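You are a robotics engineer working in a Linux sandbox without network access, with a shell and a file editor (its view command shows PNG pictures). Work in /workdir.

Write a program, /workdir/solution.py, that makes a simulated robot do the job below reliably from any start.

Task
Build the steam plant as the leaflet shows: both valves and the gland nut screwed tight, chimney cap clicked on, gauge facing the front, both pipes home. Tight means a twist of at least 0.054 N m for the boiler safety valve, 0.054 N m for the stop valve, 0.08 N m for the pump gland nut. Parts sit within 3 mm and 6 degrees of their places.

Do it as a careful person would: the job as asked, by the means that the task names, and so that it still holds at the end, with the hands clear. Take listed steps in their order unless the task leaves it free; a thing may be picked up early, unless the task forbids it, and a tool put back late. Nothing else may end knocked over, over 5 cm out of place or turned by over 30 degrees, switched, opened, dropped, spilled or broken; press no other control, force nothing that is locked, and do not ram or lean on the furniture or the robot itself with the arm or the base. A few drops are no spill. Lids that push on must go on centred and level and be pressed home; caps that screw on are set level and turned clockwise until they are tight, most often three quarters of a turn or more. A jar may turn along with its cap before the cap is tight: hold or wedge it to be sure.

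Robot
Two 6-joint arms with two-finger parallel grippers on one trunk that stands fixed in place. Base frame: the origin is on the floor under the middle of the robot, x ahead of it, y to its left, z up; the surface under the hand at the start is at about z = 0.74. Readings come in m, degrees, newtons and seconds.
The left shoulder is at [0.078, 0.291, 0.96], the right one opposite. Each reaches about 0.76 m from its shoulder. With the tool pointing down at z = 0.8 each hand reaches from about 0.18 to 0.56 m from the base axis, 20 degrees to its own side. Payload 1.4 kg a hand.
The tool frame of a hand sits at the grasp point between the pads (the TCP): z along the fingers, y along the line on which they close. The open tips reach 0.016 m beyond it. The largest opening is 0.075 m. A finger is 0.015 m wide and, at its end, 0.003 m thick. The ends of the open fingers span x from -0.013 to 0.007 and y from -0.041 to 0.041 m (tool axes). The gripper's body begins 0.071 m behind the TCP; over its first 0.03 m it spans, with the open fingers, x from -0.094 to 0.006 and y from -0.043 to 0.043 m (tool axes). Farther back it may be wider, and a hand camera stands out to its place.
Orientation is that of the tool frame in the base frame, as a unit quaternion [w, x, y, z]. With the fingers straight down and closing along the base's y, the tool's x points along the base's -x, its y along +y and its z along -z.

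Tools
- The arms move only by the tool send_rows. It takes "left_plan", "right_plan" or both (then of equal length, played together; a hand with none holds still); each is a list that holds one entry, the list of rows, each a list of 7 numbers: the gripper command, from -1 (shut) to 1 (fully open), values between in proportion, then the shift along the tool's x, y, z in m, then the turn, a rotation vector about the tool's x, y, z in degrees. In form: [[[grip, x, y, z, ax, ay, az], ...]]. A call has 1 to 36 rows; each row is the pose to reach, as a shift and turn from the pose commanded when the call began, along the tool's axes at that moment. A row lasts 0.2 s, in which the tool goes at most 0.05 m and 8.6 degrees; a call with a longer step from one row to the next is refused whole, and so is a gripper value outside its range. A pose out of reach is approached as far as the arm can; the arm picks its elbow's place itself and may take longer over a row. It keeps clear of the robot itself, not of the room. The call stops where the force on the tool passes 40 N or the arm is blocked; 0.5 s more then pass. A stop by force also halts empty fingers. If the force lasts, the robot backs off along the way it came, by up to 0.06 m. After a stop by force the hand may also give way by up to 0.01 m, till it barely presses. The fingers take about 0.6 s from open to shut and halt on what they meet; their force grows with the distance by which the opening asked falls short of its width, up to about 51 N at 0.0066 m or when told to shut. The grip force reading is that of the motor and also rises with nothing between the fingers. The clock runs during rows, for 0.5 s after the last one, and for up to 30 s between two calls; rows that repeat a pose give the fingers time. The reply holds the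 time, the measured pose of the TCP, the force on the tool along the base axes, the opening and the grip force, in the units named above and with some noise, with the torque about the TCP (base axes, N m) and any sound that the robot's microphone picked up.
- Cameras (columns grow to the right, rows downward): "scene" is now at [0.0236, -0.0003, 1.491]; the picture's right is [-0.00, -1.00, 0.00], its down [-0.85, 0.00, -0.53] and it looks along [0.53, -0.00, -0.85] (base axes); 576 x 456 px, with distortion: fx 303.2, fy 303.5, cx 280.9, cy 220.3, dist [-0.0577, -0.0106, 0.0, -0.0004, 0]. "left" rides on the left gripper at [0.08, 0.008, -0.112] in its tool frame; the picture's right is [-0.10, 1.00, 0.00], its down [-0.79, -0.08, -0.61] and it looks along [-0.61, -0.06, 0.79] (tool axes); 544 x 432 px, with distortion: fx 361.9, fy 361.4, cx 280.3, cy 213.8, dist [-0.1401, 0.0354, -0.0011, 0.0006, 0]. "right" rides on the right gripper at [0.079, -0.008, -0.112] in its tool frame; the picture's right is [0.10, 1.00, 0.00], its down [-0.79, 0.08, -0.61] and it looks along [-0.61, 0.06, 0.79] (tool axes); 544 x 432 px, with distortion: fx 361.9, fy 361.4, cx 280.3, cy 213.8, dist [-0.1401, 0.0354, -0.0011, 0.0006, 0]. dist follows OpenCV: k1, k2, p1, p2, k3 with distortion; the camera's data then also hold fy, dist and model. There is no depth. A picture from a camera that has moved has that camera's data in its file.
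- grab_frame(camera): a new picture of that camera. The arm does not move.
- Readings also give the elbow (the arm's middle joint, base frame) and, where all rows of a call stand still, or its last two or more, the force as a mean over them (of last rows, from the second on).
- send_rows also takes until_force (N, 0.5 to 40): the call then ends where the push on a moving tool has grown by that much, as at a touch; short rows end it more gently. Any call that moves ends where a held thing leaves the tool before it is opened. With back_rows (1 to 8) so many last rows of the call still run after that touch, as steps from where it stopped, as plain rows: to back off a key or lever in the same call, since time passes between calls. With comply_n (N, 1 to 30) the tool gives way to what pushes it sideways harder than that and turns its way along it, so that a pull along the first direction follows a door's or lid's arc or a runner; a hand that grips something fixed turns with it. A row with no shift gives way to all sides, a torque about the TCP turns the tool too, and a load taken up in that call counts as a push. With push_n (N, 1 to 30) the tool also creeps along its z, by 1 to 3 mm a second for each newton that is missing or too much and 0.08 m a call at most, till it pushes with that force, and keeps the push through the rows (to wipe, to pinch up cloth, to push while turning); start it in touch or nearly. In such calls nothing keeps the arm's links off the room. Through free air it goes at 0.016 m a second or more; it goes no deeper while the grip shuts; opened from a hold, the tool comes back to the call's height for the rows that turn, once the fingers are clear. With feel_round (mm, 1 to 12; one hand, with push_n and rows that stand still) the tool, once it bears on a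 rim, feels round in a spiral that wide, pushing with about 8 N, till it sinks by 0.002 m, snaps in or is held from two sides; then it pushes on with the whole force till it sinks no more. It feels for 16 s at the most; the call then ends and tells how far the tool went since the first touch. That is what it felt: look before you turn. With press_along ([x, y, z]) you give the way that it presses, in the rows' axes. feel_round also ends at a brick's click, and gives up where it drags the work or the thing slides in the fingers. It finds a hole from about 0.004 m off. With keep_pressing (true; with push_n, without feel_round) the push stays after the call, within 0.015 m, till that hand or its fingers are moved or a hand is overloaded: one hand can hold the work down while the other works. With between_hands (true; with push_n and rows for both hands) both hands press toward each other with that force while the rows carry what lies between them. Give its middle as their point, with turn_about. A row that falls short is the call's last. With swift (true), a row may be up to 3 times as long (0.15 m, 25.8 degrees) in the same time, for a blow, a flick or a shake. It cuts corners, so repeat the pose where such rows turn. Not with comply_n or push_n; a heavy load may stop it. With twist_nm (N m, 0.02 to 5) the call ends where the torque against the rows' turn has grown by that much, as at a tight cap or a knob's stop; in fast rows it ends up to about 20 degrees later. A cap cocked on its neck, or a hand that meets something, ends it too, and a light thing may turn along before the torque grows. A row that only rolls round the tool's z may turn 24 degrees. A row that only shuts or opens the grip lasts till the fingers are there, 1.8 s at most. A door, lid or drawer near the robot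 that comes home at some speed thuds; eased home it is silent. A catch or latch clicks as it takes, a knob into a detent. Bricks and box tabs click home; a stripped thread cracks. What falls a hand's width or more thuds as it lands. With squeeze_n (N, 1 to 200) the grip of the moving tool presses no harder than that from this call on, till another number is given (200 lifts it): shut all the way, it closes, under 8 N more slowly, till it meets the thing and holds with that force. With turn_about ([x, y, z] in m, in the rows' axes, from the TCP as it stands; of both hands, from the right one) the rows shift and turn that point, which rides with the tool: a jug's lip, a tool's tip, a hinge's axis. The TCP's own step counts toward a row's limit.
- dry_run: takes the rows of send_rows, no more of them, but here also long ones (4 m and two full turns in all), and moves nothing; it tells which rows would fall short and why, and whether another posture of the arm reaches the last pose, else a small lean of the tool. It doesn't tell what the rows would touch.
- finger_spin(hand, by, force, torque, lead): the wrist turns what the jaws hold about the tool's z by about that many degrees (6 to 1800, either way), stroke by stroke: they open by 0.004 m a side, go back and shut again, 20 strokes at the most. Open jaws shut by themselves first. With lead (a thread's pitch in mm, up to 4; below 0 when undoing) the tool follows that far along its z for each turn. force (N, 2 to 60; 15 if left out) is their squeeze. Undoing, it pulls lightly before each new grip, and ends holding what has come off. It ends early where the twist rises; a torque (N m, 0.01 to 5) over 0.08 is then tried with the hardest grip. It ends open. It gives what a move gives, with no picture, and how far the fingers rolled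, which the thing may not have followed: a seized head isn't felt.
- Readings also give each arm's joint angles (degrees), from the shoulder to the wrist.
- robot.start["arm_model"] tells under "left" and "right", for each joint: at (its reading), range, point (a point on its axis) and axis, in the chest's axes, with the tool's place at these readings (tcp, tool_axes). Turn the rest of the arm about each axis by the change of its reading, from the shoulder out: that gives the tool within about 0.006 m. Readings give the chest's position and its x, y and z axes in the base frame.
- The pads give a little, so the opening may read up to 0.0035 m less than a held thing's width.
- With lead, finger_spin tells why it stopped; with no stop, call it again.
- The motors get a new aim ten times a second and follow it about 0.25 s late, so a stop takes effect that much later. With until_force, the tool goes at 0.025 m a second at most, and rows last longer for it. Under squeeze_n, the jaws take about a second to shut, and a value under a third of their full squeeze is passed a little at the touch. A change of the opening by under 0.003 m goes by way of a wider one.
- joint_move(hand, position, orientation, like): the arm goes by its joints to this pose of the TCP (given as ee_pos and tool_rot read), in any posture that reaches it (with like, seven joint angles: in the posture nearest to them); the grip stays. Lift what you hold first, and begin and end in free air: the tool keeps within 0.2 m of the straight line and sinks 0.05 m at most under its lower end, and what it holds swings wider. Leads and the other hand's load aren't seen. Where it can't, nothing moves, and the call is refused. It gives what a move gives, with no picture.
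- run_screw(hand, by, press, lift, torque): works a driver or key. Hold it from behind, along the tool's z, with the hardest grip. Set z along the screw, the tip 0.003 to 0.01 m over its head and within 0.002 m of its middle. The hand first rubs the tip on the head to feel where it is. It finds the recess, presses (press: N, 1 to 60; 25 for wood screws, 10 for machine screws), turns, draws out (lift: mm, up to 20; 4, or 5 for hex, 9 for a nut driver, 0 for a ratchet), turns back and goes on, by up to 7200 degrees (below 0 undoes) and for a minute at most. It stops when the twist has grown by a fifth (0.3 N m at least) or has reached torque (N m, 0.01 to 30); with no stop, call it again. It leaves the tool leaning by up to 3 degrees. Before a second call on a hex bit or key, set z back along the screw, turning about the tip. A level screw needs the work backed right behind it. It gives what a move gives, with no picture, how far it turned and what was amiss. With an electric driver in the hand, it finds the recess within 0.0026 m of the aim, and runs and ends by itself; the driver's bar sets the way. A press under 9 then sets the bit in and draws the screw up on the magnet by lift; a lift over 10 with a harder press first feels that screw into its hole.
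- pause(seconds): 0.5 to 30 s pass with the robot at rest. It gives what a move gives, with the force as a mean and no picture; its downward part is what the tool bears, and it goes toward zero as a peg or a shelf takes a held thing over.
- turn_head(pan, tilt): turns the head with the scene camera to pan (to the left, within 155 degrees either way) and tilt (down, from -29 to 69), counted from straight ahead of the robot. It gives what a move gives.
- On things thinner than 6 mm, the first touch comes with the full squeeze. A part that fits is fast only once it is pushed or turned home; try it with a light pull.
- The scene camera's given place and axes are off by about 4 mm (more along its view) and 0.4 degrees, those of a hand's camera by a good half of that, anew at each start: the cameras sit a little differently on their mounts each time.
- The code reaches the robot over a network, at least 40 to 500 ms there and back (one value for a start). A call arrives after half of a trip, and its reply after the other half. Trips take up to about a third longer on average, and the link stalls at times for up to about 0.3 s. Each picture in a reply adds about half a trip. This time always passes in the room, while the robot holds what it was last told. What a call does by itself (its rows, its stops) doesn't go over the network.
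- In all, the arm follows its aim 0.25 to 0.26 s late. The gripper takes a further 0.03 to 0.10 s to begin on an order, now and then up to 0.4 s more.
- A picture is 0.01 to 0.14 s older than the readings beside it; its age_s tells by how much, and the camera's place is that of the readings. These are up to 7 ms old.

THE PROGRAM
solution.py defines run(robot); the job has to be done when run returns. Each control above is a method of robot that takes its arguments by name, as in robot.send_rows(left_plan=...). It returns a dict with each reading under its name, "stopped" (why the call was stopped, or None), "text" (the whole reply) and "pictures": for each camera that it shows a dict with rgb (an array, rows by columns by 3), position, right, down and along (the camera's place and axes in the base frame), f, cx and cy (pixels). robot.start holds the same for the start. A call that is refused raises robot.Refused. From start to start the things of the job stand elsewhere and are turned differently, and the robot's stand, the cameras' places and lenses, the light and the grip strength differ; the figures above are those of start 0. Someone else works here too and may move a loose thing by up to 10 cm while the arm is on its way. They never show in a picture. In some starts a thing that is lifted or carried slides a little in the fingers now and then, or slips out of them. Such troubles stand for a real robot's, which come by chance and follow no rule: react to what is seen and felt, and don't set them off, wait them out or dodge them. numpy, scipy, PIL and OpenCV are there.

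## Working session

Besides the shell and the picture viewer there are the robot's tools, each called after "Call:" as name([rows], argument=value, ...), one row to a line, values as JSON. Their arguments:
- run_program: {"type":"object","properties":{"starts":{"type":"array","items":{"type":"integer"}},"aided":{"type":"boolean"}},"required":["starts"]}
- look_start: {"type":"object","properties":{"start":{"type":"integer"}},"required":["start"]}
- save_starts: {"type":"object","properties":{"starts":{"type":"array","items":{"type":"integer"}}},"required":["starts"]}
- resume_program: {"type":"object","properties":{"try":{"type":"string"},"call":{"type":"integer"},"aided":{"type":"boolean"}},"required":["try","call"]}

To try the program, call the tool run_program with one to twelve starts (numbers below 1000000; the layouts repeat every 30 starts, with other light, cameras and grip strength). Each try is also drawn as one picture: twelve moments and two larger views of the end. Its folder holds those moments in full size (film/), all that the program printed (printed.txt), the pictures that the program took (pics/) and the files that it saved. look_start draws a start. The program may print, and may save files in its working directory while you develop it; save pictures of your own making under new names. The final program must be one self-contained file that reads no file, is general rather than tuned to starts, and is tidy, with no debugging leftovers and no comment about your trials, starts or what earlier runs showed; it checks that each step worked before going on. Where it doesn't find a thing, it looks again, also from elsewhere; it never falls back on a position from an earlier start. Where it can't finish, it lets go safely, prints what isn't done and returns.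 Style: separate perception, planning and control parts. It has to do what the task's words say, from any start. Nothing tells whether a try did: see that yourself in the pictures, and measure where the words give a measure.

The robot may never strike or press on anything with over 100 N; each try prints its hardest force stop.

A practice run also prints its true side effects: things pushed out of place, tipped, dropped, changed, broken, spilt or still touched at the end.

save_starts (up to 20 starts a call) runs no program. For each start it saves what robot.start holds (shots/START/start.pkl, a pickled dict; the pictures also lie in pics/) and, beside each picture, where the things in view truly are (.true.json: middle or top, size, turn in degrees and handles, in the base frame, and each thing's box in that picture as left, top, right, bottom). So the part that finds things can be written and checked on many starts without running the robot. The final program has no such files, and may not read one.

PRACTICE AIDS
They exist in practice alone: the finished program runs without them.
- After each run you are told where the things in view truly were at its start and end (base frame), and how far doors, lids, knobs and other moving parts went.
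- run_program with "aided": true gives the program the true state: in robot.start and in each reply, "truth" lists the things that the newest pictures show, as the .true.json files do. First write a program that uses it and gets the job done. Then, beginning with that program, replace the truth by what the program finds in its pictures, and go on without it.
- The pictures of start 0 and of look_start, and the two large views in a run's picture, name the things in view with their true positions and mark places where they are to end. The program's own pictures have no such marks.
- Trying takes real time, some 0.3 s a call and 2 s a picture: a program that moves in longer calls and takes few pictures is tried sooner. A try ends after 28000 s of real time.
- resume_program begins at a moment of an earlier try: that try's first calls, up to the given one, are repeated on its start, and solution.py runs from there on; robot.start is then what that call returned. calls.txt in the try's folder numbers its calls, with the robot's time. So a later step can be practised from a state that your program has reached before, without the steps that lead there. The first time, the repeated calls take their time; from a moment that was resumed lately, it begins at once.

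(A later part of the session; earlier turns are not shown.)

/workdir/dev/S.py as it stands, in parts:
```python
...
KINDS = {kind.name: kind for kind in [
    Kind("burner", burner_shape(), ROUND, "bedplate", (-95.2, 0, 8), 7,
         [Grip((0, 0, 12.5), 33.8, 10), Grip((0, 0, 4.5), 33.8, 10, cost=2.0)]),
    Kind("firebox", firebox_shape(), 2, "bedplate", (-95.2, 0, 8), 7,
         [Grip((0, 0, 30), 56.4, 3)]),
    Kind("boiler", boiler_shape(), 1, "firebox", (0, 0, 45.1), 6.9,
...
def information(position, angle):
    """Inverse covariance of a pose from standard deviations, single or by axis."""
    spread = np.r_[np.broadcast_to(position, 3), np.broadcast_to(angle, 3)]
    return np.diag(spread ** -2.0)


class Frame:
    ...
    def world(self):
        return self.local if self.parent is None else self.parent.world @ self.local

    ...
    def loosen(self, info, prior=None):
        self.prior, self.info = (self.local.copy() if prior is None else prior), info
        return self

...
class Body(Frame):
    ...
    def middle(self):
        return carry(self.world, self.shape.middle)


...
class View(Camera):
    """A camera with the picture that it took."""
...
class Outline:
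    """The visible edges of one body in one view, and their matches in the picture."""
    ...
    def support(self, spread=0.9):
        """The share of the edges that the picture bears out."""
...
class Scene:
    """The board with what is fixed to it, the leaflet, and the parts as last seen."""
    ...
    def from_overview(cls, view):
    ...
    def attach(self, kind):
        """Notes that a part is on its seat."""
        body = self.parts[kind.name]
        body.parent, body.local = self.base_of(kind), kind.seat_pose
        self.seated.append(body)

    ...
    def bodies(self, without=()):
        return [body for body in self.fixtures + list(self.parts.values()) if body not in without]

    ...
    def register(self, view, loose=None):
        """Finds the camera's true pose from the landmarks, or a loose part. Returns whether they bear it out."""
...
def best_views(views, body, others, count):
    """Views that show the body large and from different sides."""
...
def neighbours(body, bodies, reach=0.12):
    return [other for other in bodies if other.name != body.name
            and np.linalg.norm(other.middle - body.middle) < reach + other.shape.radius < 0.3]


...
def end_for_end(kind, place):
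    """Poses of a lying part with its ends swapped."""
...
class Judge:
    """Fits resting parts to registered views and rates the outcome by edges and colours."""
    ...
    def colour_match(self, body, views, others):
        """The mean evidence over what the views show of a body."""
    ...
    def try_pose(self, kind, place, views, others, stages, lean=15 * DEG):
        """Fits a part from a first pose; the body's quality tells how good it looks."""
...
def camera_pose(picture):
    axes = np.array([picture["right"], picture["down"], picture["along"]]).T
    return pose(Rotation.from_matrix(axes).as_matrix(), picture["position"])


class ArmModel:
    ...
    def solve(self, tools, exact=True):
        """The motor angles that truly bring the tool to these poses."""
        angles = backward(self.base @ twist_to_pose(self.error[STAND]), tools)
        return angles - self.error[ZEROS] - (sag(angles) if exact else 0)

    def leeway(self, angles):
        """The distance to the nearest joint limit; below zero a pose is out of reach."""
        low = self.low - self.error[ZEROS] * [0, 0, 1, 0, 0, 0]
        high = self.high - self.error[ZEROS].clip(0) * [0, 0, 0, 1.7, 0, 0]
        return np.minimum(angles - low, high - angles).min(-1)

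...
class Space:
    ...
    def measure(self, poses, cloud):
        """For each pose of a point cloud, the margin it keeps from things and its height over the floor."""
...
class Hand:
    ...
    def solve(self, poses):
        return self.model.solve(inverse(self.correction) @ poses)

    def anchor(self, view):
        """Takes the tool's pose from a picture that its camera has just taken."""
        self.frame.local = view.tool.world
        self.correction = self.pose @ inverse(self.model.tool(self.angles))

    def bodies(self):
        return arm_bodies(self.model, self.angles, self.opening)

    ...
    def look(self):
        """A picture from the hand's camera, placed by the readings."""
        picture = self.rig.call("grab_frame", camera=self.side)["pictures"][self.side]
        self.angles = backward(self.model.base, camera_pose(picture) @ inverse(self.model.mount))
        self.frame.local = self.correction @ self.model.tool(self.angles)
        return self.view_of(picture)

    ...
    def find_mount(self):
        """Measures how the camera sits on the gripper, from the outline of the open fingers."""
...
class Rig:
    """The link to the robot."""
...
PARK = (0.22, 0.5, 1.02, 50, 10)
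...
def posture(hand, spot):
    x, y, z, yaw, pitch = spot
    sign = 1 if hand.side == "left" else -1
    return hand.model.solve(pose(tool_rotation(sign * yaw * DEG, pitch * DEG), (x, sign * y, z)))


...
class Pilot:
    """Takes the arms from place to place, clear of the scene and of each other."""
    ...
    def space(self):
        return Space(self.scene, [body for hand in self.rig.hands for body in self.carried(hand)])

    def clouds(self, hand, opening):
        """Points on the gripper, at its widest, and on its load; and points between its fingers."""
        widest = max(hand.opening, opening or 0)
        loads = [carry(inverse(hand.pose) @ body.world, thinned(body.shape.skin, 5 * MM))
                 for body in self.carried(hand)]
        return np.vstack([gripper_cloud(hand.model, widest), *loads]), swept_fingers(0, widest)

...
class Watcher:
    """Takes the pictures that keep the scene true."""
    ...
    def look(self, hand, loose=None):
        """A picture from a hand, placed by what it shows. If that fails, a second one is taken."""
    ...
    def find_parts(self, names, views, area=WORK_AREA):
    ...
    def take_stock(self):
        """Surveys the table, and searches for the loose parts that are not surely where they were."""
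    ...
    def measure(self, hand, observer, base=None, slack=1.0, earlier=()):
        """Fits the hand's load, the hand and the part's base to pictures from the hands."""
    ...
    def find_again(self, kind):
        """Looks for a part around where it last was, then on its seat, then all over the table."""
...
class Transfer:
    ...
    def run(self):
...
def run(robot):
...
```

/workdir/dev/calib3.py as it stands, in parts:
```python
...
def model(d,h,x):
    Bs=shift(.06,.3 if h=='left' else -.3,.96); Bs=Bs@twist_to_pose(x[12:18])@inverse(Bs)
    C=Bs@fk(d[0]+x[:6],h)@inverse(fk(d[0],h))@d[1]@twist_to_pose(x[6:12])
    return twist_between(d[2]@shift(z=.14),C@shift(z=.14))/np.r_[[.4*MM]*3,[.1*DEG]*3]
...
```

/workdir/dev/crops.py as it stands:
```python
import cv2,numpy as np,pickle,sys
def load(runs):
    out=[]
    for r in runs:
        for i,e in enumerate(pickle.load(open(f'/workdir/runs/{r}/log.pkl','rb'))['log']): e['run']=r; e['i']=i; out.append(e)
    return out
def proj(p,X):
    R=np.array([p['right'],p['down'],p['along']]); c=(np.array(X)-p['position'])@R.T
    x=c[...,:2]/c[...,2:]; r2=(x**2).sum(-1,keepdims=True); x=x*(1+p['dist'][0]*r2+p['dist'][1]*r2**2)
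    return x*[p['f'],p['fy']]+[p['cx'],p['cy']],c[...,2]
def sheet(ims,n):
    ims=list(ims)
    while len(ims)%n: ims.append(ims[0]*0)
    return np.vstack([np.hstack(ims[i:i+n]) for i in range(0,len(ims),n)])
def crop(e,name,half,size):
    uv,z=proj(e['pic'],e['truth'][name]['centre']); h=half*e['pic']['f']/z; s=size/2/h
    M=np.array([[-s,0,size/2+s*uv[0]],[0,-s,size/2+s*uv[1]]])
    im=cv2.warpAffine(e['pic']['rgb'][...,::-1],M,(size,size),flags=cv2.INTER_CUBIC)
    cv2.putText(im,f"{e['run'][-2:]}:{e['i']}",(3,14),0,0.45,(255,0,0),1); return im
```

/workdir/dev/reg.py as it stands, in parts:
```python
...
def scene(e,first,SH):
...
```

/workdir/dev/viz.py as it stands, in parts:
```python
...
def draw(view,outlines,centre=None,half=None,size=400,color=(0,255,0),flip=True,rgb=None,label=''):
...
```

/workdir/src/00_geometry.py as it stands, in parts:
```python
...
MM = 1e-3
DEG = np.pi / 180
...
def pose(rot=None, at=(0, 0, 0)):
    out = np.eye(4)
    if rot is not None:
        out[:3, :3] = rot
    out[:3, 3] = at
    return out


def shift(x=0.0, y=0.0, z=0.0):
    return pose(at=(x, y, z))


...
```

```bash
cd /workdir && cat src/20_fit.py src/24_colour.py
```

```text
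# =============================================================================
# Perception: fitting poses to picture edges
# =============================================================================

def information(position, angle):
    """Inverse covariance of a pose from standard deviations, single or by axis."""
    spread = np.r_[np.broadcast_to(position, 3), np.broadcast_to(angle, 3)]
    return np.diag(spread ** -2.0)


class Frame:
    """A pose relative to a parent frame. With a prior it is free to move in a fit."""

    def __init__(self, local, parent=None):
        self.local, self.parent = np.array(local), parent
        self.prior = self.info = None

    @property
    def world(self):
        return self.local if self.parent is None else self.parent.world @ self.local

    def chain(self):
        return [self] + (self.parent.chain() if self.parent else [])

    def loosen(self, info, prior=None):
        self.prior, self.info = (self.local.copy() if prior is None else prior), info
        return self

    def loosen_about(self, point, info):
        """Frees the frame with a prior on its motion at a point, all in the parent's axes."""
        rot = self.local[:3, :3]
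        motion = np.kron(np.eye(2), rot)
        motion[:3, 3:] = cross(np.eye(3), point - self.local[:3, 3]).T @ rot
        return self.loosen(motion.T @ info @ motion)


class Body(Frame):
    def __init__(self, name, shape, local, parent=None):
        super().__init__(local, parent)
        self.name, self.shape = name, shape

    @property
    def middle(self):
        return carry(self.world, self.shape.middle)


class Camera(Frame):
    """A lens with its pose (x right, y down, z along the view) and the robot's parts before it."""

    def __init__(self, picture, local, parent=None):
        super().__init__(local, parent)
        self.size = np.array(picture["rgb"].shape[1::-1])
        self.focal = np.array([picture["f"], picture.get("fy", picture["f"])])
        self.centre = np.array([picture["cx"], picture["cy"]])
        self.lens = np.array(picture.get("dist", np.zeros(5)), float)
        self.screens = []

    def pixels(self, points):
        """Picture positions of points given in the camera's frame."""
        flat = points[..., :2] / np.maximum(points[..., 2:], 1e-3)
        x, y = flat[..., 0], flat[..., 1]
        k1, k2, p1, p2, _ = self.lens
        r2 = np.minimum(x * x + y * y, 2.0)
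        gain = 1 + r2 * (k1 + k2 * r2)
        bent = np.stack([x * gain + 2 * p1 * x * y + p2 * (r2 + 2 * x * x),
                         y * gain + 2 * p2 * x * y + p1 * (r2 + 2 * y * y)], -1)
        return bent * self.focal + self.centre

    def project(self, points):
        return self.pixels(carry(inverse(self.world), points))

    def rays(self, pixels):
        matrix = np.array([[self.focal[0], 0, self.centre[0]], [0, self.focal[1], self.centre[1]],
                           [0, 0, 1]])
        flat = cv2.undistortPoints(np.float64(pixels).reshape(-1, 1, 2), matrix, self.lens)[:, 0]
        return unit(np.c_[flat, np.ones(len(flat))]) @ self.world[:3, :3].T

    def on_level(self, pixels, height):
        eye, rays = self.world[:3, 3], self.rays(pixels)
        return eye + rays * ((height - eye[2]) / np.minimum(rays[:, 2], -1e-3))[:, None]

    def contains(self, pixels, margin=3):
        return ((pixels > margin) & (pixels < self.size - 1 - margin)).all(-1)

    def may_show(self, body):
        middle = carry(inverse(self.world), body.middle)
        near = body.shape.radius / np.linalg.norm(middle)
        return near > 0.5 or middle[2] > 0 and self.contains(self.pixels(middle), -near * self.focal[0])

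    def sees(self, points, bodies):
        """Which world points are in the picture and hidden by none of the bodies."""
        local = carry(inverse(self.world), points)
        seen = (local[:, 2] > 0.03) & self.contains(self.pixels(local))
        for body in list(bodies) + self.screens:
            if not seen.any():
                break
            to_body = inverse(body.world)
            index = np.flatnonzero(seen)
            seen[index] = ~body.shape.hides(carry(to_body, points[index]),
                                            carry(to_body, self.world[:3, 3]))
        return seen


class View(Camera):
    """A camera with the picture that it took."""

    def __init__(self, picture, local, parent=None):
        super().__init__(picture, local, parent)
        self.image = cv2.GaussianBlur(np.uint8(picture["rgb"]), (0, 0), 0.6)
        self.grain = abs(np.diff(np.float32(self.image[::3]), axis=1)).clip(max=4).mean() + 0.3
        self.learn, self.is_placed = lambda before, correction, after: None, False
        self.forget()

    def forget(self):
        """Drops the maps derived from the picture, which take much memory."""
        self._edge_maps = {}

    def sample(self, pixels):
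        grid = np.float32(pixels).reshape(-1, pixels.shape[-2], 2)
        values = cv2.remap(self.image, grid, None, cv2.INTER_LINEAR, borderMode=cv2.BORDER_REPLICATE)
        return np.float32(values).reshape(pixels.shape[:-1] + (3,))

    def edge_maps(self, blur):
        """For each of a few directions, how near a picture edge across that direction lies."""
        if blur not in self._edge_maps:
            colour = self.image @ COLOUR_AXES
            dx, dy = (cv2.Sobel(colour, cv2.CV_32F, *d) / 8 for d in ((1, 0), (0, 1)))
            xx, yy, xy = dot(dx, dx), dot(dy, dy), dot(dx, dy)
            angle, size = 0.5 * np.arctan2(2 * xy, xx - yy), np.sqrt(xx + yy)
            ratio = size / (2.0 * self.grain + 0.035 * colour[..., 0])
            crest = (size / (cv2.dilate(size, np.ones((3, 3))) + 1e-6)) ** 4
            strength = crest * ratio ** 3 / (1 + ratio ** 3)
            maps = []
            for direction in np.arange(DIRECTIONS) * np.pi / DIRECTIONS:
                layer = np.float32(strength * np.cos(angle - direction) ** 10)
                near = np.minimum(cv2.GaussianBlur(layer, (0, 0), blur) * 1.6 * blur, 1)
                maps.append(near - 0.6 * cv2.blur(near, (int(8 * blur) + 1,) * 2))
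            self._edge_maps[blur] = np.pad(np.float32(maps), [(0, 0)] + [(MAP_MARGIN,) * 2] * 2)
        return self._edge_maps[blur]


COLOUR_AXES = np.float32([[0.33, 0.34, 0.33], [0.9, -0.9, 0], [0.4, 0.4, -0.8]]).T
PROFILE_STEP = 0.5
DIRECTIONS = 8
MAP_MARGIN = 80


class Outline:
    """The visible edges of one body in one view, and their matches in the picture."""

    def __init__(self, view, body, others=(), spacing=2.0):
        self.view, self.body = view, body
        world = body.world
        eye = carry(inverse(world), view.world[:3, 3])
        points, tangent, normal, weight, rim = body.shape.outline(eye)
        index = np.flatnonzero(weight > 0)
        cell = np.c_[view.project(carry(world, points[index])) // spacing,
                     np.linalg.norm(points[index] - eye, axis=1) // (4 * MM)].astype(np.int64)
        order = np.argsort(-weight[index], kind="stable")
        keys = (cell @ [1 << 40, 1 << 20, 1])[order]
        index = index[order[np.unique(keys, return_index=True)[1]]]
        probes = points[index] + 0.25 * MM * normal[index] + MM * unit(eye - points[index])
        self.index = index[view.sees(carry(world, probes), {body, *others})]
        self.points, self.tangent = points[self.index], tangent[self.index]
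        self.normal, self.weight, self.rim = normal[self.index], weight[self.index], rim[self.index]

    def __len__(self):
        return len(self.points)

    def place(self):
        """Projects the edges: their pixels and the directions across them, outward."""
        to_camera = inverse(self.view.world) @ self.body.world
        self.camera_points = carry(to_camera, self.points)
        self.pixels = self.view.pixels(self.camera_points)
        along, out = (self.view.pixels(self.camera_points + 1e-4 * v @ to_camera[:3, :3].T)
                      - self.pixels for v in (self.tangent, self.normal))
        self.along = unit(along)
        self.across = self.along[:, ::-1] * [1, -1]
        self.across *= np.where(dot(self.across, out) < 0, -1, 1)[:, None]

    def search(self, reach):
        """Finds the edges in the picture within reach of each model edge, with their strength."""
        self.place()
        steps = np.arange(-reach - 2, reach + 2.01, PROFILE_STEP)
        line = self.pixels[:, None] + self.across[:, None] * steps[:, None]
        colour = sum(self.view.sample(line + side * self.along[:, None]) for side in (-1, 0, 1)) / 3
        colour = colour @ COLOUR_AXES
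        change = np.linalg.norm(colour[:, 3:] - colour[:, :-3], axis=2) / 1.5
        light = (colour[:, 3:, 0] + colour[:, :-3, 0]) / 2
        left, mid, right = change[:, :-2], change[:, 1:-1], change[:, 2:]
        peak = (mid > left) & (mid >= right)
        centre = (steps[3:] + steps[:-3])[1:-1] / 2
        self.offsets = centre + PROFILE_STEP * 0.5 * (left - right) / np.minimum(
            left - 2 * mid + right, -1e-6) * peak
        ratio = mid / (2.0 * self.view.grain + 0.035 * light[:, 1:-1]) / self.body.shape.contrast
        self.strength = peak * ratio ** 3 / (1 + ratio ** 3) * (1 + 0.25 * np.log1p(ratio))
        self.anchor, self.direction = self.pixels, self.across

    def match(self, spread):
        """Soft assignment: the miss of each edge in pixels, and how much it counts."""
        self.place()
        miss = self.offsets - dot(self.pixels - self.anchor, self.direction)[:, None]
        chance = self.strength * np.exp(-0.5 * (miss / spread) ** 2)
        total = chance.sum(1) + 1e-9
        mean = (chance * miss).sum(1) / total
        scatter = np.maximum((chance * miss ** 2).sum(1) / total - mean ** 2, 0)
        return mean, self.weight * total / (total + 0.2) / (1 + 2 * scatter / spread ** 2)

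    def gradient(self):
        """How each edge's pixel offset changes as its point moves in the world."""
        point = self.camera_points
        flat = point[:, :2] / point[:, 2:]
        r2 = dot(flat, flat)[:, None]
        k1, k2 = self.view.lens[:2]
        across = self.direction * self.view.focal
        across = (across * (1 + r2 * (k1 + k2 * r2))
                  + 2 * (k1 + 2 * k2 * r2) * flat * dot(flat, across)[:, None])
        return (np.c_[across, -dot(across, flat)] / point[:, 2:]) @ self.view.world[:3, :3].T

    def slide(self, reach, blur):
        """Summed edge evidence for every shift of the whole outline by up to reach pixels."""
        self.place()
        maps, side = self.view.edge_maps(blur), 2 * reach + 1
        bins = np.round(np.arctan2(self.across[:, 1], self.across[:, 0]) / np.pi * DIRECTIONS)
        corners = np.round(self.pixels.clip(0, self.view.size - 1)).astype(int) + MAP_MARGIN - reach
        score = np.zeros((side, side), np.float32)
        for (u, v), layer, weight in zip(corners, bins.astype(int) % DIRECTIONS, self.weight):
            score += maps[layer, v:v + side, u:u + side] * np.float32(weight)
        return score

    def support(self, spread=0.9):
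        """The share of the edges that the picture bears out."""
        if len(self) < 5:
            return 0.0
        self.search(2)
        found = np.minimum(self.strength, 1) * np.exp(-0.5 * (self.offsets / spread) ** 2)
        return float(np.average(found.max(1), weights=self.weight ** 2))


EDGE_NOISE = 1.2


def normal_equations(outlines, free, spread):
    count = 6 * len(free)
    matrix, vector = np.zeros((count, count)), np.zeros(count)
    for outline in outlines:
        miss, weight = outline.match(spread)
        gradient, world = outline.gradient(), carry(outline.body.world, outline.points)
        jacobian = np.zeros((len(miss), count))
        moved, watching = outline.body.chain(), outline.view.chain()
        for i, frame in enumerate(free):
            sign = (frame in moved) - (frame in watching)
            if sign:
                place = frame.world
                local = gradient @ place[:3, :3]
                jacobian[:, 6 * i:6 * i + 6] = sign * np.c_[
                    local, cross(carry(inverse(place), world), local)]
        weighted = jacobian.T * (weight / (EDGE_NOISE ** 2 + spread ** 2))
        matrix += weighted @ jacobian
        vector += weighted @ miss
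    for i, frame in enumerate(free):
        block = slice(6 * i, 6 * i + 6)
        matrix[block, block] += frame.info
        vector[block] -= frame.info @ twist_between(frame.prior, frame.local)
    return matrix, vector


def fit(pairs, free, others=(), spreads=(4, 2, 1, 0.7), rounds=4):
    """Moves the free frames till the bodies' edges meet the pictures' edges.

    Returns the outlines by (view, body) and each free frame's covariance."""
    matrix, outlines = np.eye(6 * len(free)), {}
    for stage, spread in enumerate(spreads):
        if stage in (0, len(spreads) - 2):
            outlines = {pair: Outline(*pair, others) for pair in pairs}
        seen = [outline for outline in outlines.values() if len(outline) > 4]
        for outline in seen:
            outline.search(np.ceil(2.5 * spread + 1))
        for _ in range(rounds):
            matrix, vector = normal_equations(seen, free, spread)
            step = np.linalg.solve(matrix, vector).reshape(-1, 6)
            for frame, twist in zip(free, step):
                frame.local = frame.local @ twist_to_pose(1.3 * twist)
    covariance = np.linalg.inv(matrix)
    return outlines, [covariance[6 * i:6 * i + 6, 6 * i:6 * i + 6] for i in range(len(free))]


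def best_shift(score):
    row, column = np.unravel_index(score.argmax(), score.shape)
    return np.array([column, row]) - len(score) // 2

# =============================================================================
# Perception: what the colours of a picture speak for
# =============================================================================

# Brightness, redness and yellowness as logarithms, taken against the board's colour:
# for each material their means, spreads and correlations.
TONES = {
    BRASS: ((-0.26, 0.20, 0.47), (0.24, 0.06, 0.15), (-0.5, -0.5, 0.7)),
    COPPER: ((-0.37, 0.39, 0.26), (0.26, 0.14, 0.11), (-0.6, -0.6, 0.8)),
    BRONZE: ((-0.58, 0.36, 0.37), (0.19, 0.09, 0.10), (-0.6, -0.6, 0.85)),
    LAGGING: ((-0.96, 0.50, 0.34), (0.18, 0.08, 0.10), (-0.3, 0.2, 0.1)),
    BLACK: ((-1.20, 0.07, 0.00), (0.26, 0.06, 0.08), (0.0, 0.1, 0.7)),
    STEEL: ((0.04, 0.09, -0.02), (0.26, 0.07, 0.08), (-0.5, -0.5, 0.5)),
    MESH: ((-0.50, 0.08, 0.01), (0.15, 0.06, 0.06), (-0.2, -0.2, 0.8)),
    WHITE: ((0.22, 0.08, 0.01), (0.14, 0.03, 0.06), (0.0, 0.0, 0.7)),
    RED: ((-0.59, 0.88, 0.07), (0.17, 0.23, 0.06), (-0.6, -0.5, -0.1)),
    ENAMEL: ((-0.67, 0.82, 0.00), (0.11, 0.15, 0.03), (-0.2, -0.3, 0.0)),
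    MAT: ((-0.03, 0.00, 0.00), (0.12, 0.03, 0.03), (-0.6, -0.7, 0.8)),
    TABLE: ((0.08, 0.17, 0.18), (0.11, 0.03, 0.03), (-0.5, -0.4, 0.7)),
}
SURROUNDINGS = ((-0.02, 0, 0), (0.09, 0.02, 0.02), (-0.3, -0.3, 0.4))
TONE_AXES = np.float32([[1 / 3, 1 / 3, 1 / 3], [1, -1, 0], [0, 1, -1]]).T
PART_MATERIALS = range(RED + 1)
ODDS_SCALE = 50
USUAL_MAT = (145.0, 148.0, 128.0)


def tones(colours):
    return np.log(np.float32(colours) + 10) @ TONE_AXES


def likelihood(tone, mean, spread, links):
    """A heavy-tailed density of tones."""
    ab, ac, bc = links
    root = np.linalg.cholesky(np.array([[1, ab, ac], [ab, 1, bc], [ac, bc, 1]]) * np.outer(spread, spread))
    white = (tone - np.float32(mean)) @ np.float32(np.linalg.inv(root).T)
    return (1 + dot(white, white) / 5) ** -4 / np.float32(np.diag(root).prod())


def cover(mask, view, body):
    """Blanks a body's convex outline in a mask."""
    points = carry(inverse(view.world) @ body.world, body.shape.skin)
    points = points[points[:, 2] > 0.02]
    if len(points) > 2:
        outline = cv2.convexHull(np.int32(view.pixels(points).clip(-3000, 3000)))
        cv2.fillConvexPoly(mask, outline, 0)
        cv2.polylines(mask, [outline], True, 0, 5)


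def colour_evidence(view, scene):
    """For each pixel and material, the log odds that a part of that material shows there."""
    mat = scene.mat_tone(view)
    tone = tones(view.image) - mat
    window = 2 * int(0.07 * view.focal[0] / (view.world[2, 3] - TABLE_HEIGHT)) + 1
    around = tones(cv2.medianBlur(view.image, min(window, 151))) - mat
    ground = likelihood(tone - around, *SURROUNDINGS) + 0.3 * sum(
        likelihood(tone, *TONES[material]) for material in (MAT, TABLE))
    plate, paper = np.ones((2,) + tone.shape[:2], np.uint8)
    cover(plate, view, scene.bedplate)
    cover(paper, view, scene.leaflet)
    ground += likelihood(tone, *TONES[ENAMEL]) * (1 - plate)
    odds = np.stack([likelihood(tone, *TONES[material]) for material in PART_MATERIALS], -1)
    any_part = odds.mean(-1, keepdims=True) + 0.05
    odds = (odds + 0.08 * any_part) / (0.25 * ground[..., None] + 0.4 * any_part)
    for grey in STEEL, MESH, WHITE:
        odds[paper == 0, grey] = odds[paper == 0, grey].clip(max=0.4)
    return np.int8(np.log(odds).clip(-2, 2) * ODDS_SCALE)


def open_pixels(view, bodies):
    """The mask of pixels that neither the robot nor one of the bodies takes up."""
    mask = np.ones(view.size[::-1], np.uint8)
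    for body in view.screens + bodies:
        cover(mask, view, body)
    return mask
```

```bash
cd /workdir && cat > dev/offline.py <<'E'
"""rebuild scene and views of a run from its saved pictures alone (needs shots/START/start.pkl)"""
from viz import *
import pickle,glob,json,time
class Off:
    Refused=KeyError
    def __init__(s,run):
        s.start=pickle.load(open(f"/workdir/shots/{run.split('start')[-1]}/start.pkl",'rb'))
        calls=[l.split() for l in open(f'/workdir/runs/{run}/calls.txt')]
        grabs=[int(c[0]) for c in calls if c[-1]=='grab_frame']
        files=sorted((f for f in glob.glob(f'/workdir/runs/{run}/pics/*.png') if '/000_' not in f),key=lambda f:int(f.split('/')[-1].split('_')[0]))
        s.files=dict(zip(grabs,files)); s.rig=Rig(s); s.scene=None
        for h in s.rig.hands: h.find_mount(); h.angles=posture(h,PARK); h.opening=0.
        s.views={}
        heads=[n for n in grabs if 'scene' in s.files[n]]
        s.scene=Scene.from_overview(s.head(heads[0]))
        s.survey=[s.view(n) for n in grabs if heads[0]<n<=heads[2]]
        s.watcher=Watcher(Pilot(s.rig,s.scene))
    def pic(s,n):
        p=json.load(open(s.files[n][:-3]+'json')); p['rgb']=cv2.imread(s.files[n])[...,::-1].copy(); return p
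    def grab_frame(s,camera): return {'pictures':{camera:s.pic(s.n)}}
    def head(s,n):
        for h in s.rig.hands: h.angles=posture(h,PARK)
        p=s.pic(n); v=View(p,camera_pose(p)).loosen(information(5*MM,.5*DEG)); v.screens=[b for h in s.rig.hands for b in h.bodies()]; return v
    def hand(s,n): return s.rig.hands['right' in s.files[n]]
    def view(s,n,opening=None,loose=None):
        if 'scene' in s.files[n]: v=s.head(n); s.scene.register(v)
        else:
            h=s.hand(n); s.n=n; h.correction=np.eye(4)
            if opening is not None: h.opening=opening
            v=h.look()
            if s.scene.register(v) or loose and s.scene.register(v,loose): h.anchor(v)
            if s.scene and not hasattr(s,'watcher'): h.angles=posture(h,PARK)
        s.views[n]=v; return v
    def stock(s):
        s.watcher.survey=lambda: list(s.survey); s.watcher.take_stock()
def show(pairs,scene,size=330,name='/tmp/v.jpg',cols=5):
    ims=[draw(v,[Outline(v,b,scene.bodies(),spacing=3)],b.middle,b.shape.radius*1.2+.008,size,label=l) for v,b,l in pairs]
    cv2.imwrite(name,sheet(ims,min(cols,len(ims))))
def where(b): return f'{b.name} q {getattr(b,"quality",0):.2f} mid {(b.middle*1e3).round(1)} z {b.world[:3,2].round(2)}'
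E
cat > dev/t5.py <<'E'
from offline import *
O=Off('032_start208'); O.stock(); W=O.watcher; sc=O.scene; b=sc.parts['strainer']; print(where(b)); K=KINDS['strainer']
pairs=[]
def cmp(views,b,tag):
    J=Judge(sc,views); oth=neighbours(b,sc.bodies())
    for pl in [b.local]+end_for_end(K,b.local):
        r=J.try_pose(K,pl,views,oth,[(5,2.5),(1.5,1,.7)],3*DEG); outs=[Outline(v,r,oth) for v in views]
        print(tag,where(r),f'expl {r.explained:.1f}',[round(o.support(),2) for o in outs],round(J.colour_match(r,views,oth),2))
cmp(best_views(O.survey,b,neighbours(b,sc.bodies()),4),b,'survey')
vs={n:O.view(n,o) for n,o in ((43,.03),(45,.075),(47,.075),(50,.075),(52,.075),(57,.03),(59,.03),(61,.03))}
W.find_parts(['strainer'],[vs[n] for n in (45,47,50,52)],(b.middle[:2]-.16,b.middle[:2]+.16)); b=sc.parts['strainer']; print('refound',where(b))
cmp(best_views([vs[n] for n in (45,47,50,52)],b,[],4),b,'around')
for n in 57,59,61: cmp([vs[n]],b,n)
f=Judge(sc,[vs[50],vs[52]]).try_pose(K,end_for_end(K,b.local)[0],[vs[50],vs[52]],[],[(5,2.5),(1.5,1,.7)])
show([(vs[n],x,str(n)) for x in (b,f) for n in (45,47,50,52,61)],sc)
E
dev/py t5.py
```

```text
strainer q 0.78 mid [602.6  83.1 748.8] z [-1.   -0.05  0.  ]
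survey strainer q 0.78 mid [602.6  83.  748.9] z [-1.   -0.05  0.  ] expl 102.3 [0.79, 0.78, 0.76, 0.5] 0.58
survey strainer q 0.78 mid [607.3  83.2 748.9] z [ 1.    0.04 -0.02] expl 105.1 [0.75, 0.75, 0.75, 0.53] 0.59
survey strainer q 0.77 mid [607.3  83.2 748.9] z [ 1.    0.04 -0.02] expl 102.6 [0.77, 0.76, 0.75, 0.51] 0.58
survey strainer q 0.77 mid [607.3  83.3 748.9] z [ 1.    0.05 -0.01] expl 106.0 [0.75, 0.75, 0.74, 0.49] 0.58
refound strainer q 0.76 mid [607.   83.2 748.7] z [ 1.    0.05 -0.  ]
around strainer q 0.76 mid [607.   83.1 748.8] z [ 1.    0.05 -0.  ] expl 118.8 [0.7, 0.7, 0.62, 0.69] 0.63
around strainer q 0.67 mid [604.1  83.5 749.3] z [-1.   -0.01  0.08] expl 65.4 [0.64, 0.68, 0.43, 0.51] 0.67
around strainer q 0.73 mid [602.3  83.  748.7] z [-1.   -0.05 -0.  ] expl 97.5 [0.65, 0.72, 0.59, 0.67] 0.57
around strainer q 0.67 mid [604.1  83.5 749.2] z [-1.   -0.    0.08] expl 66.5 [0.64, 0.68, 0.43, 0.52] 0.66
57 strainer q 0.59 mid [608.3  83.2 749.7] z [ 0.99  0.04 -0.1 ] expl 31.8 [0.66] -0.15
57 strainer q 0.59 mid [605.1  83.  749.9] z [-0.99 -0.04  0.11] expl 30.2 [0.62] -0.2
57 strainer q 0.58 mid [602.7  83.  750.7] z [-0.99 -0.04  0.11] expl 30.9 [0.64] -0.24
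57 strainer q 0.56 mid [605.5  82.9 749.6] z [-0.99 -0.05  0.11] expl 25.2 [0.62] -0.16
59 strainer q 0.56 mid [617.8  83.7 749.3] z [ 1.    0.02 -0.07] expl 22.2 [0.58] 0.04
59 strainer q 0.58 mid [613.3  83.6 749.3] z [-1.   -0.02  0.07] expl 22.0 [0.61] -0.02
59 strainer q 0.51 mid [603.9  83.3 750. ] z [-1.   -0.03  0.06] expl 25.1 [0.62] -0.52
59 strainer q 0.56 mid [613.4  83.6 749.2] z [-1.   -0.03  0.08] expl 20.2 [0.6] 0.02
61 strainer q 0.54 mid [607.6  83.3 749.3] z [1.   0.05 0.02] expl 34.8 [0.67] -0.61
61 strainer q 0.47 mid [603.7  83.  748.9] z [-1.   -0.05 -0.02] expl 25.7 [0.61] -0.67
61 strainer q 0.44 mid [602.4  83.4 750.6] z [-1.   -0.03  0.05] expl 17.8 [0.57] -0.54
61 strainer q 0.49 mid [607.5  83.5 749.1] z [-1.   -0.02  0.04] expl 22.1 [0.56] -0.49
```

View /tmp/v.jpg

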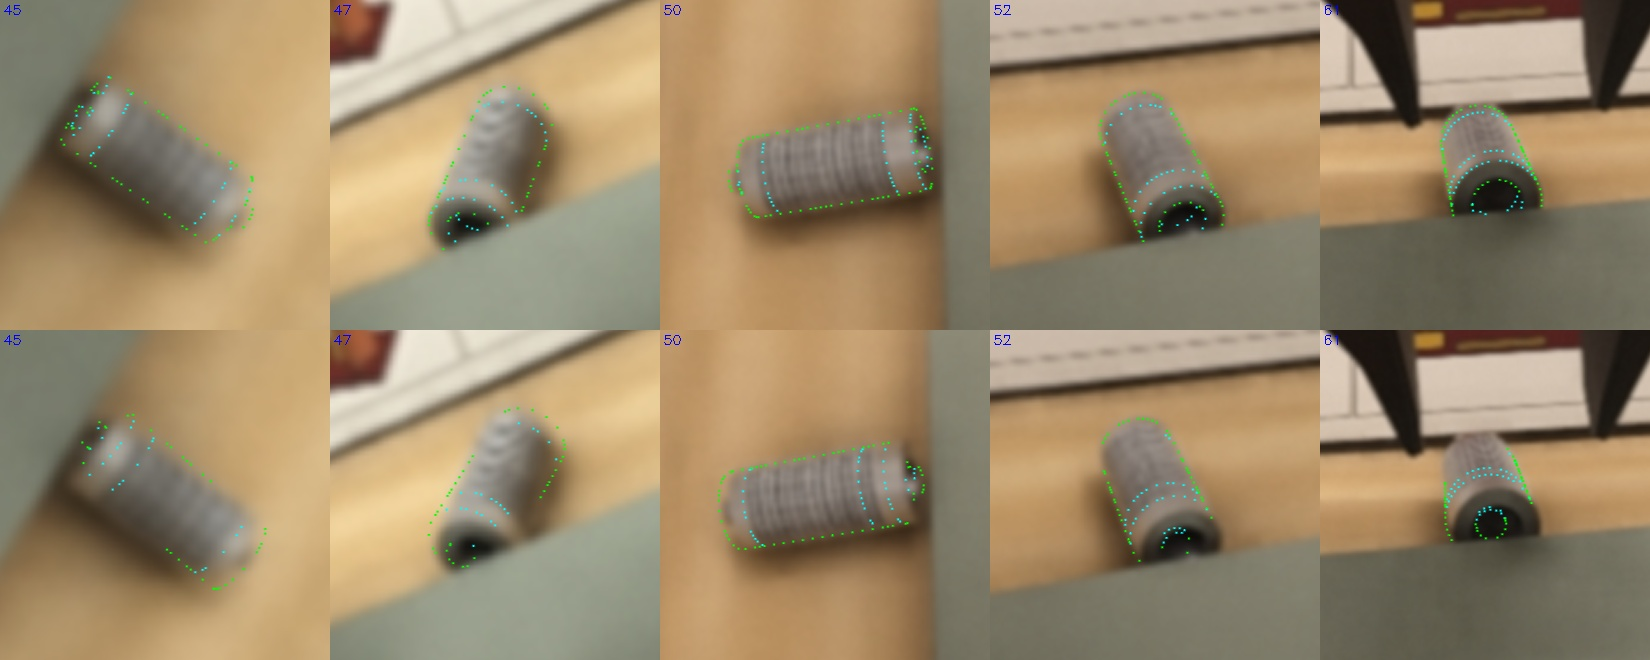

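```bash
cd /workdir && cat > dev/t6.py <<'E'
from offline import *
O=Off('032_start208'); O.stock(); W=O.watcher; sc=O.scene; K=KINDS['strainer']
def sight(n,op,name):
    b=sc.parts[name]; W.look=lambda h,loose=None: O.view(n,op,loose)
    try: W.sight(O.hand(n),b)
    except Lost as e: print(e)
    print(n,O.views[n].is_placed,where(b))
sight(43,.03,'strainer')
W.look_around=lambda b: [O.view(n,.075) for n in (45,47,50,52,55)]
W.find_again(K); print(where(sc.parts['strainer']))
for n in 57,59,61: sight(n,.03,'strainer')
O=Off('032_start189'); O.stock(); W=O.watcher; sc=O.scene; print(where(sc.parts['boiler']))
for k in 'burner','firebox': sc.attach(KINDS[k])
for n in 102,104: sight(n,.068,'boiler')
b=sc.parts['boiler']; h=O.hand(104); print(h.angles/DEG,h.model.leeway(h.angles)/DEG,h.model.low/DEG,h.model.high/DEG)
for n in 102,104:
    v=O.views[n]; print(Outline(v,b,sc.bodies()).support(),Judge(sc,[v]).colour_match(b,[v],[]))
show([(O.views[n],b,str(n)) for n in (102,104)],sc,500)
pickle.dump((sc,[(x.model,x.angles) for x in O.rig.hands]),open('/tmp/189.pkl','wb'))
for o in .068,.075:
  h.opening=o; print(W.pilot.space().measure(h.pose[None],W.pilot.clouds(h,None)[0]),W.pilot.space().measure(h.pose[None],W.pilot.clouds(h,None)[1]))
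for up in .03,.07,.12: print(h.model.leeway(h.model.solve(shift(z=up)@h.pose))/DEG)
E
dev/py t6.py; sed -n 1,110p src/10_shape.py
```

```text
the strainer is not where it was
43 True strainer q 0.54 mid [607.   83.3 748.7] z [ 1.    0.05 -0.01]
strainer q 0.78 mid [606.9  83.2 748.7] z [ 1.    0.05 -0.  ]
57 True strainer q 0.57 mid [606.8  83.1 748.8] z [ 1.    0.05 -0.01]
59 True strainer q 0.51 mid [606.6  83.2 749. ] z [ 1.    0.05 -0.01]
61 True strainer q 0.51 mid [606.7  83.3 749.1] z [1.   0.05 0.  ]
boiler q 1.02 mid [478.9 336.5 799.6] z [ 0. -0.  1.]
102 True boiler q 0.87 mid [478.8 336.4 799.7] z [-0. -0.  1.]
the boiler is not where it was
104 True boiler q 0.64 mid [478.4 336.1 800.3] z [-0. -0.  1.]
[  9.44  37.58   0.13 -35.91  -1.38 108.52] 9.484078348373929 [-173.    -88.    -60.24 -178.    -88.   -118.  ] [148. 118.  85.  -2.  88. 118.]
0.6073758443372417 1.3528421617412183
0.5519224332113165 0.3615212884167629
(array([0.]), array([0.06])) (array([0.]), array([0.06]))
(array([0.]), array([0.06])) (array([0.]), array([0.06]))
9.708992400122
9.692280711575338
9.483193564167012

# =============================================================================
# Solid models
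# =============================================================================

EDGE_STEP = 1.2 * MM
SKIN_STEP = 2.5 * MM
CREASE_WEIGHT = 0.5


def midpoints(length, step, most=60):
    count = int(np.clip(round(length / step), 1, most))
    return (np.arange(count) + 0.5) / count


class Shape:
    """A solid of turned and convex pieces, given in mm, sampled for seeing and touching."""

    def __init__(self, edge_step=EDGE_STEP, skin_step=SKIN_STEP, contrast=1.0):
        self.edge_step, self.skin_step, self.contrast = edge_step, skin_step, contrast
        self.blocks = []
        self._cones, self._edges, self._limbs, self._skin = [], [], [], []

    def turned(self, material, profile, at=(0, 0, 0), axis=UP, crease=CREASE_WEIGHT):
        """A body of revolution; the (radius, height) profile runs counter-clockwise."""
        profile, origin, axes = np.array(profile, float) * MM, np.array(at) * MM, basis(axis)
        runs = np.diff(profile, axis=0)
        normals = unit(np.stack([runs[:, 1], -runs[:, 0]], 1))

        def ring(radius, step):
            angle = 2 * np.pi * midpoints(max(2 * np.pi * radius, 8 * step), step, 90)
            return np.outer(np.cos(angle), axes[:, 0]) + np.outer(np.sin(angle), axes[:, 1])

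        for (r0, z0), (r1, z1), (nr, nz) in zip(profile, profile[1:], normals):
            if abs(z1 - z0) < 1e-5:
                z1 = z0 + 1e-5
            self._cones.append(np.r_[origin + axes[:, 2] * z0, axes[:, 2], z1 - z0, r0, r1])
            length = np.hypot(r1 - r0, z1 - z0)
            for share in midpoints(length, self.skin_step):
                r, z = r0 + (r1 - r0) * share, z0 + (z1 - z0) * share
                out = ring(r, self.skin_step)
                self._add_skin(origin + out * r + axes[:, 2] * z, out * nr + axes[:, 2] * nz,
                               material)
            if nr > 0.3:
                for share in midpoints(length, self.edge_step):
                    r, z = r0 + (r1 - r0) * share, z0 + (z1 - z0) * share
                    self._limbs.append(np.r_[origin + axes[:, 2] * z, axes[:, 2], r, nr, nz])
        for i, (r, z) in enumerate(profile):
            if r > 0:
                before, after = normals[max(i - 1, 0)], normals[min(i, len(normals) - 1)]
                sharp = before @ after < 0.65 or i in (0, len(profile) - 1)
                out = ring(r, self.edge_step)
                self._add_edge(origin + out * r + axes[:, 2] * z, cross(axes[:, 2], out),
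                               out * before[0] + axes[:, 2] * before[1],
                               out * after[0] + axes[:, 2] * after[1], crease * sharp)
        return self

    def rod(self, material, radius, low, high, **place):
        return self.turned(material, [(0, low), (radius, low), (radius, high), (0, high)], **place)

    def tube(self, material, radius, bore, low, high, floor=None, **place):
        """A rod bored from the top, down to its floor or right through."""
        wall = [(radius, low), (radius, high), (bore, high)]
        if floor is None:
            return self.turned(material, [(bore, low)] + wall + [(bore, low)], **place)
        return self.turned(material, [(0, low)] + wall + [(bore, floor), (0, floor)], **place)

    def bent(self, material, radius, path):
        for a, b in zip(path, path[1:]):
            run = np.subtract(b, a)
            self.turned(material, [(radius, 0), (radius, np.linalg.norm(run))], at=a,
                        axis=unit(run), crease=0)
        return self

    def convex(self, material, corners, crease=CREASE_WEIGHT):
        corners = np.array(corners, float) * MM
        hull = ConvexHull(corners)
        self.blocks.append((np.unique(hull.equations.round(6), axis=0), corners))
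        for i, (face, others) in enumerate(zip(hull.simplices, hull.neighbors)):
            normal = hull.equations[i, :3]
            a, b, c = corners[face]
            u, v = np.meshgrid(midpoints(np.linalg.norm(b - a), self.skin_step, 120),
                               midpoints(np.linalg.norm(c - a), self.skin_step, 120))
            keep = u + v <= 1
            inside = a + np.outer(u[keep], b - a) + np.outer(v[keep], c - a)
            self._add_skin(np.vstack([inside, a, b, c]), normal, material)
            for k, j in enumerate(others):
                other = hull.equations[j, :3]
                if j > i and normal @ other < 0.9999:
                    p, q = corners[np.sort(np.delete(face, k))]
                    share = midpoints(np.linalg.norm(q - p), self.edge_step, 120)
                    self._add_edge(p + np.outer(share, q - p), unit(q - p), normal, other,
                                   crease * (normal @ other < 0.3))
        return self

    def box(self, material, x, y, z, **look):
        return self.convex(material, list(itertools.product(x, y, z)), **look)

    def mark(self, radius, at, axis=UP, weight=CREASE_WEIGHT):
        """A circle drawn on the surface, such as the rim of a small hole."""
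        axes = basis(axis)
        angle = 2 * np.pi * midpoints(2 * np.pi * radius * MM, self.edge_step * 0.8)
        out = np.outer(np.cos(angle), axes[:, 0]) + np.outer(np.sin(angle), axes[:, 1])
        self._add_edge((at + out * radius) * MM, cross(axes[:, 2], out), axes[:, 2], axes[:, 2],
                       weight)
        return self

    def line(self, start, end, normal, width=1.0):
        """A straight line drawn on the surface."""
        run = end - start
```

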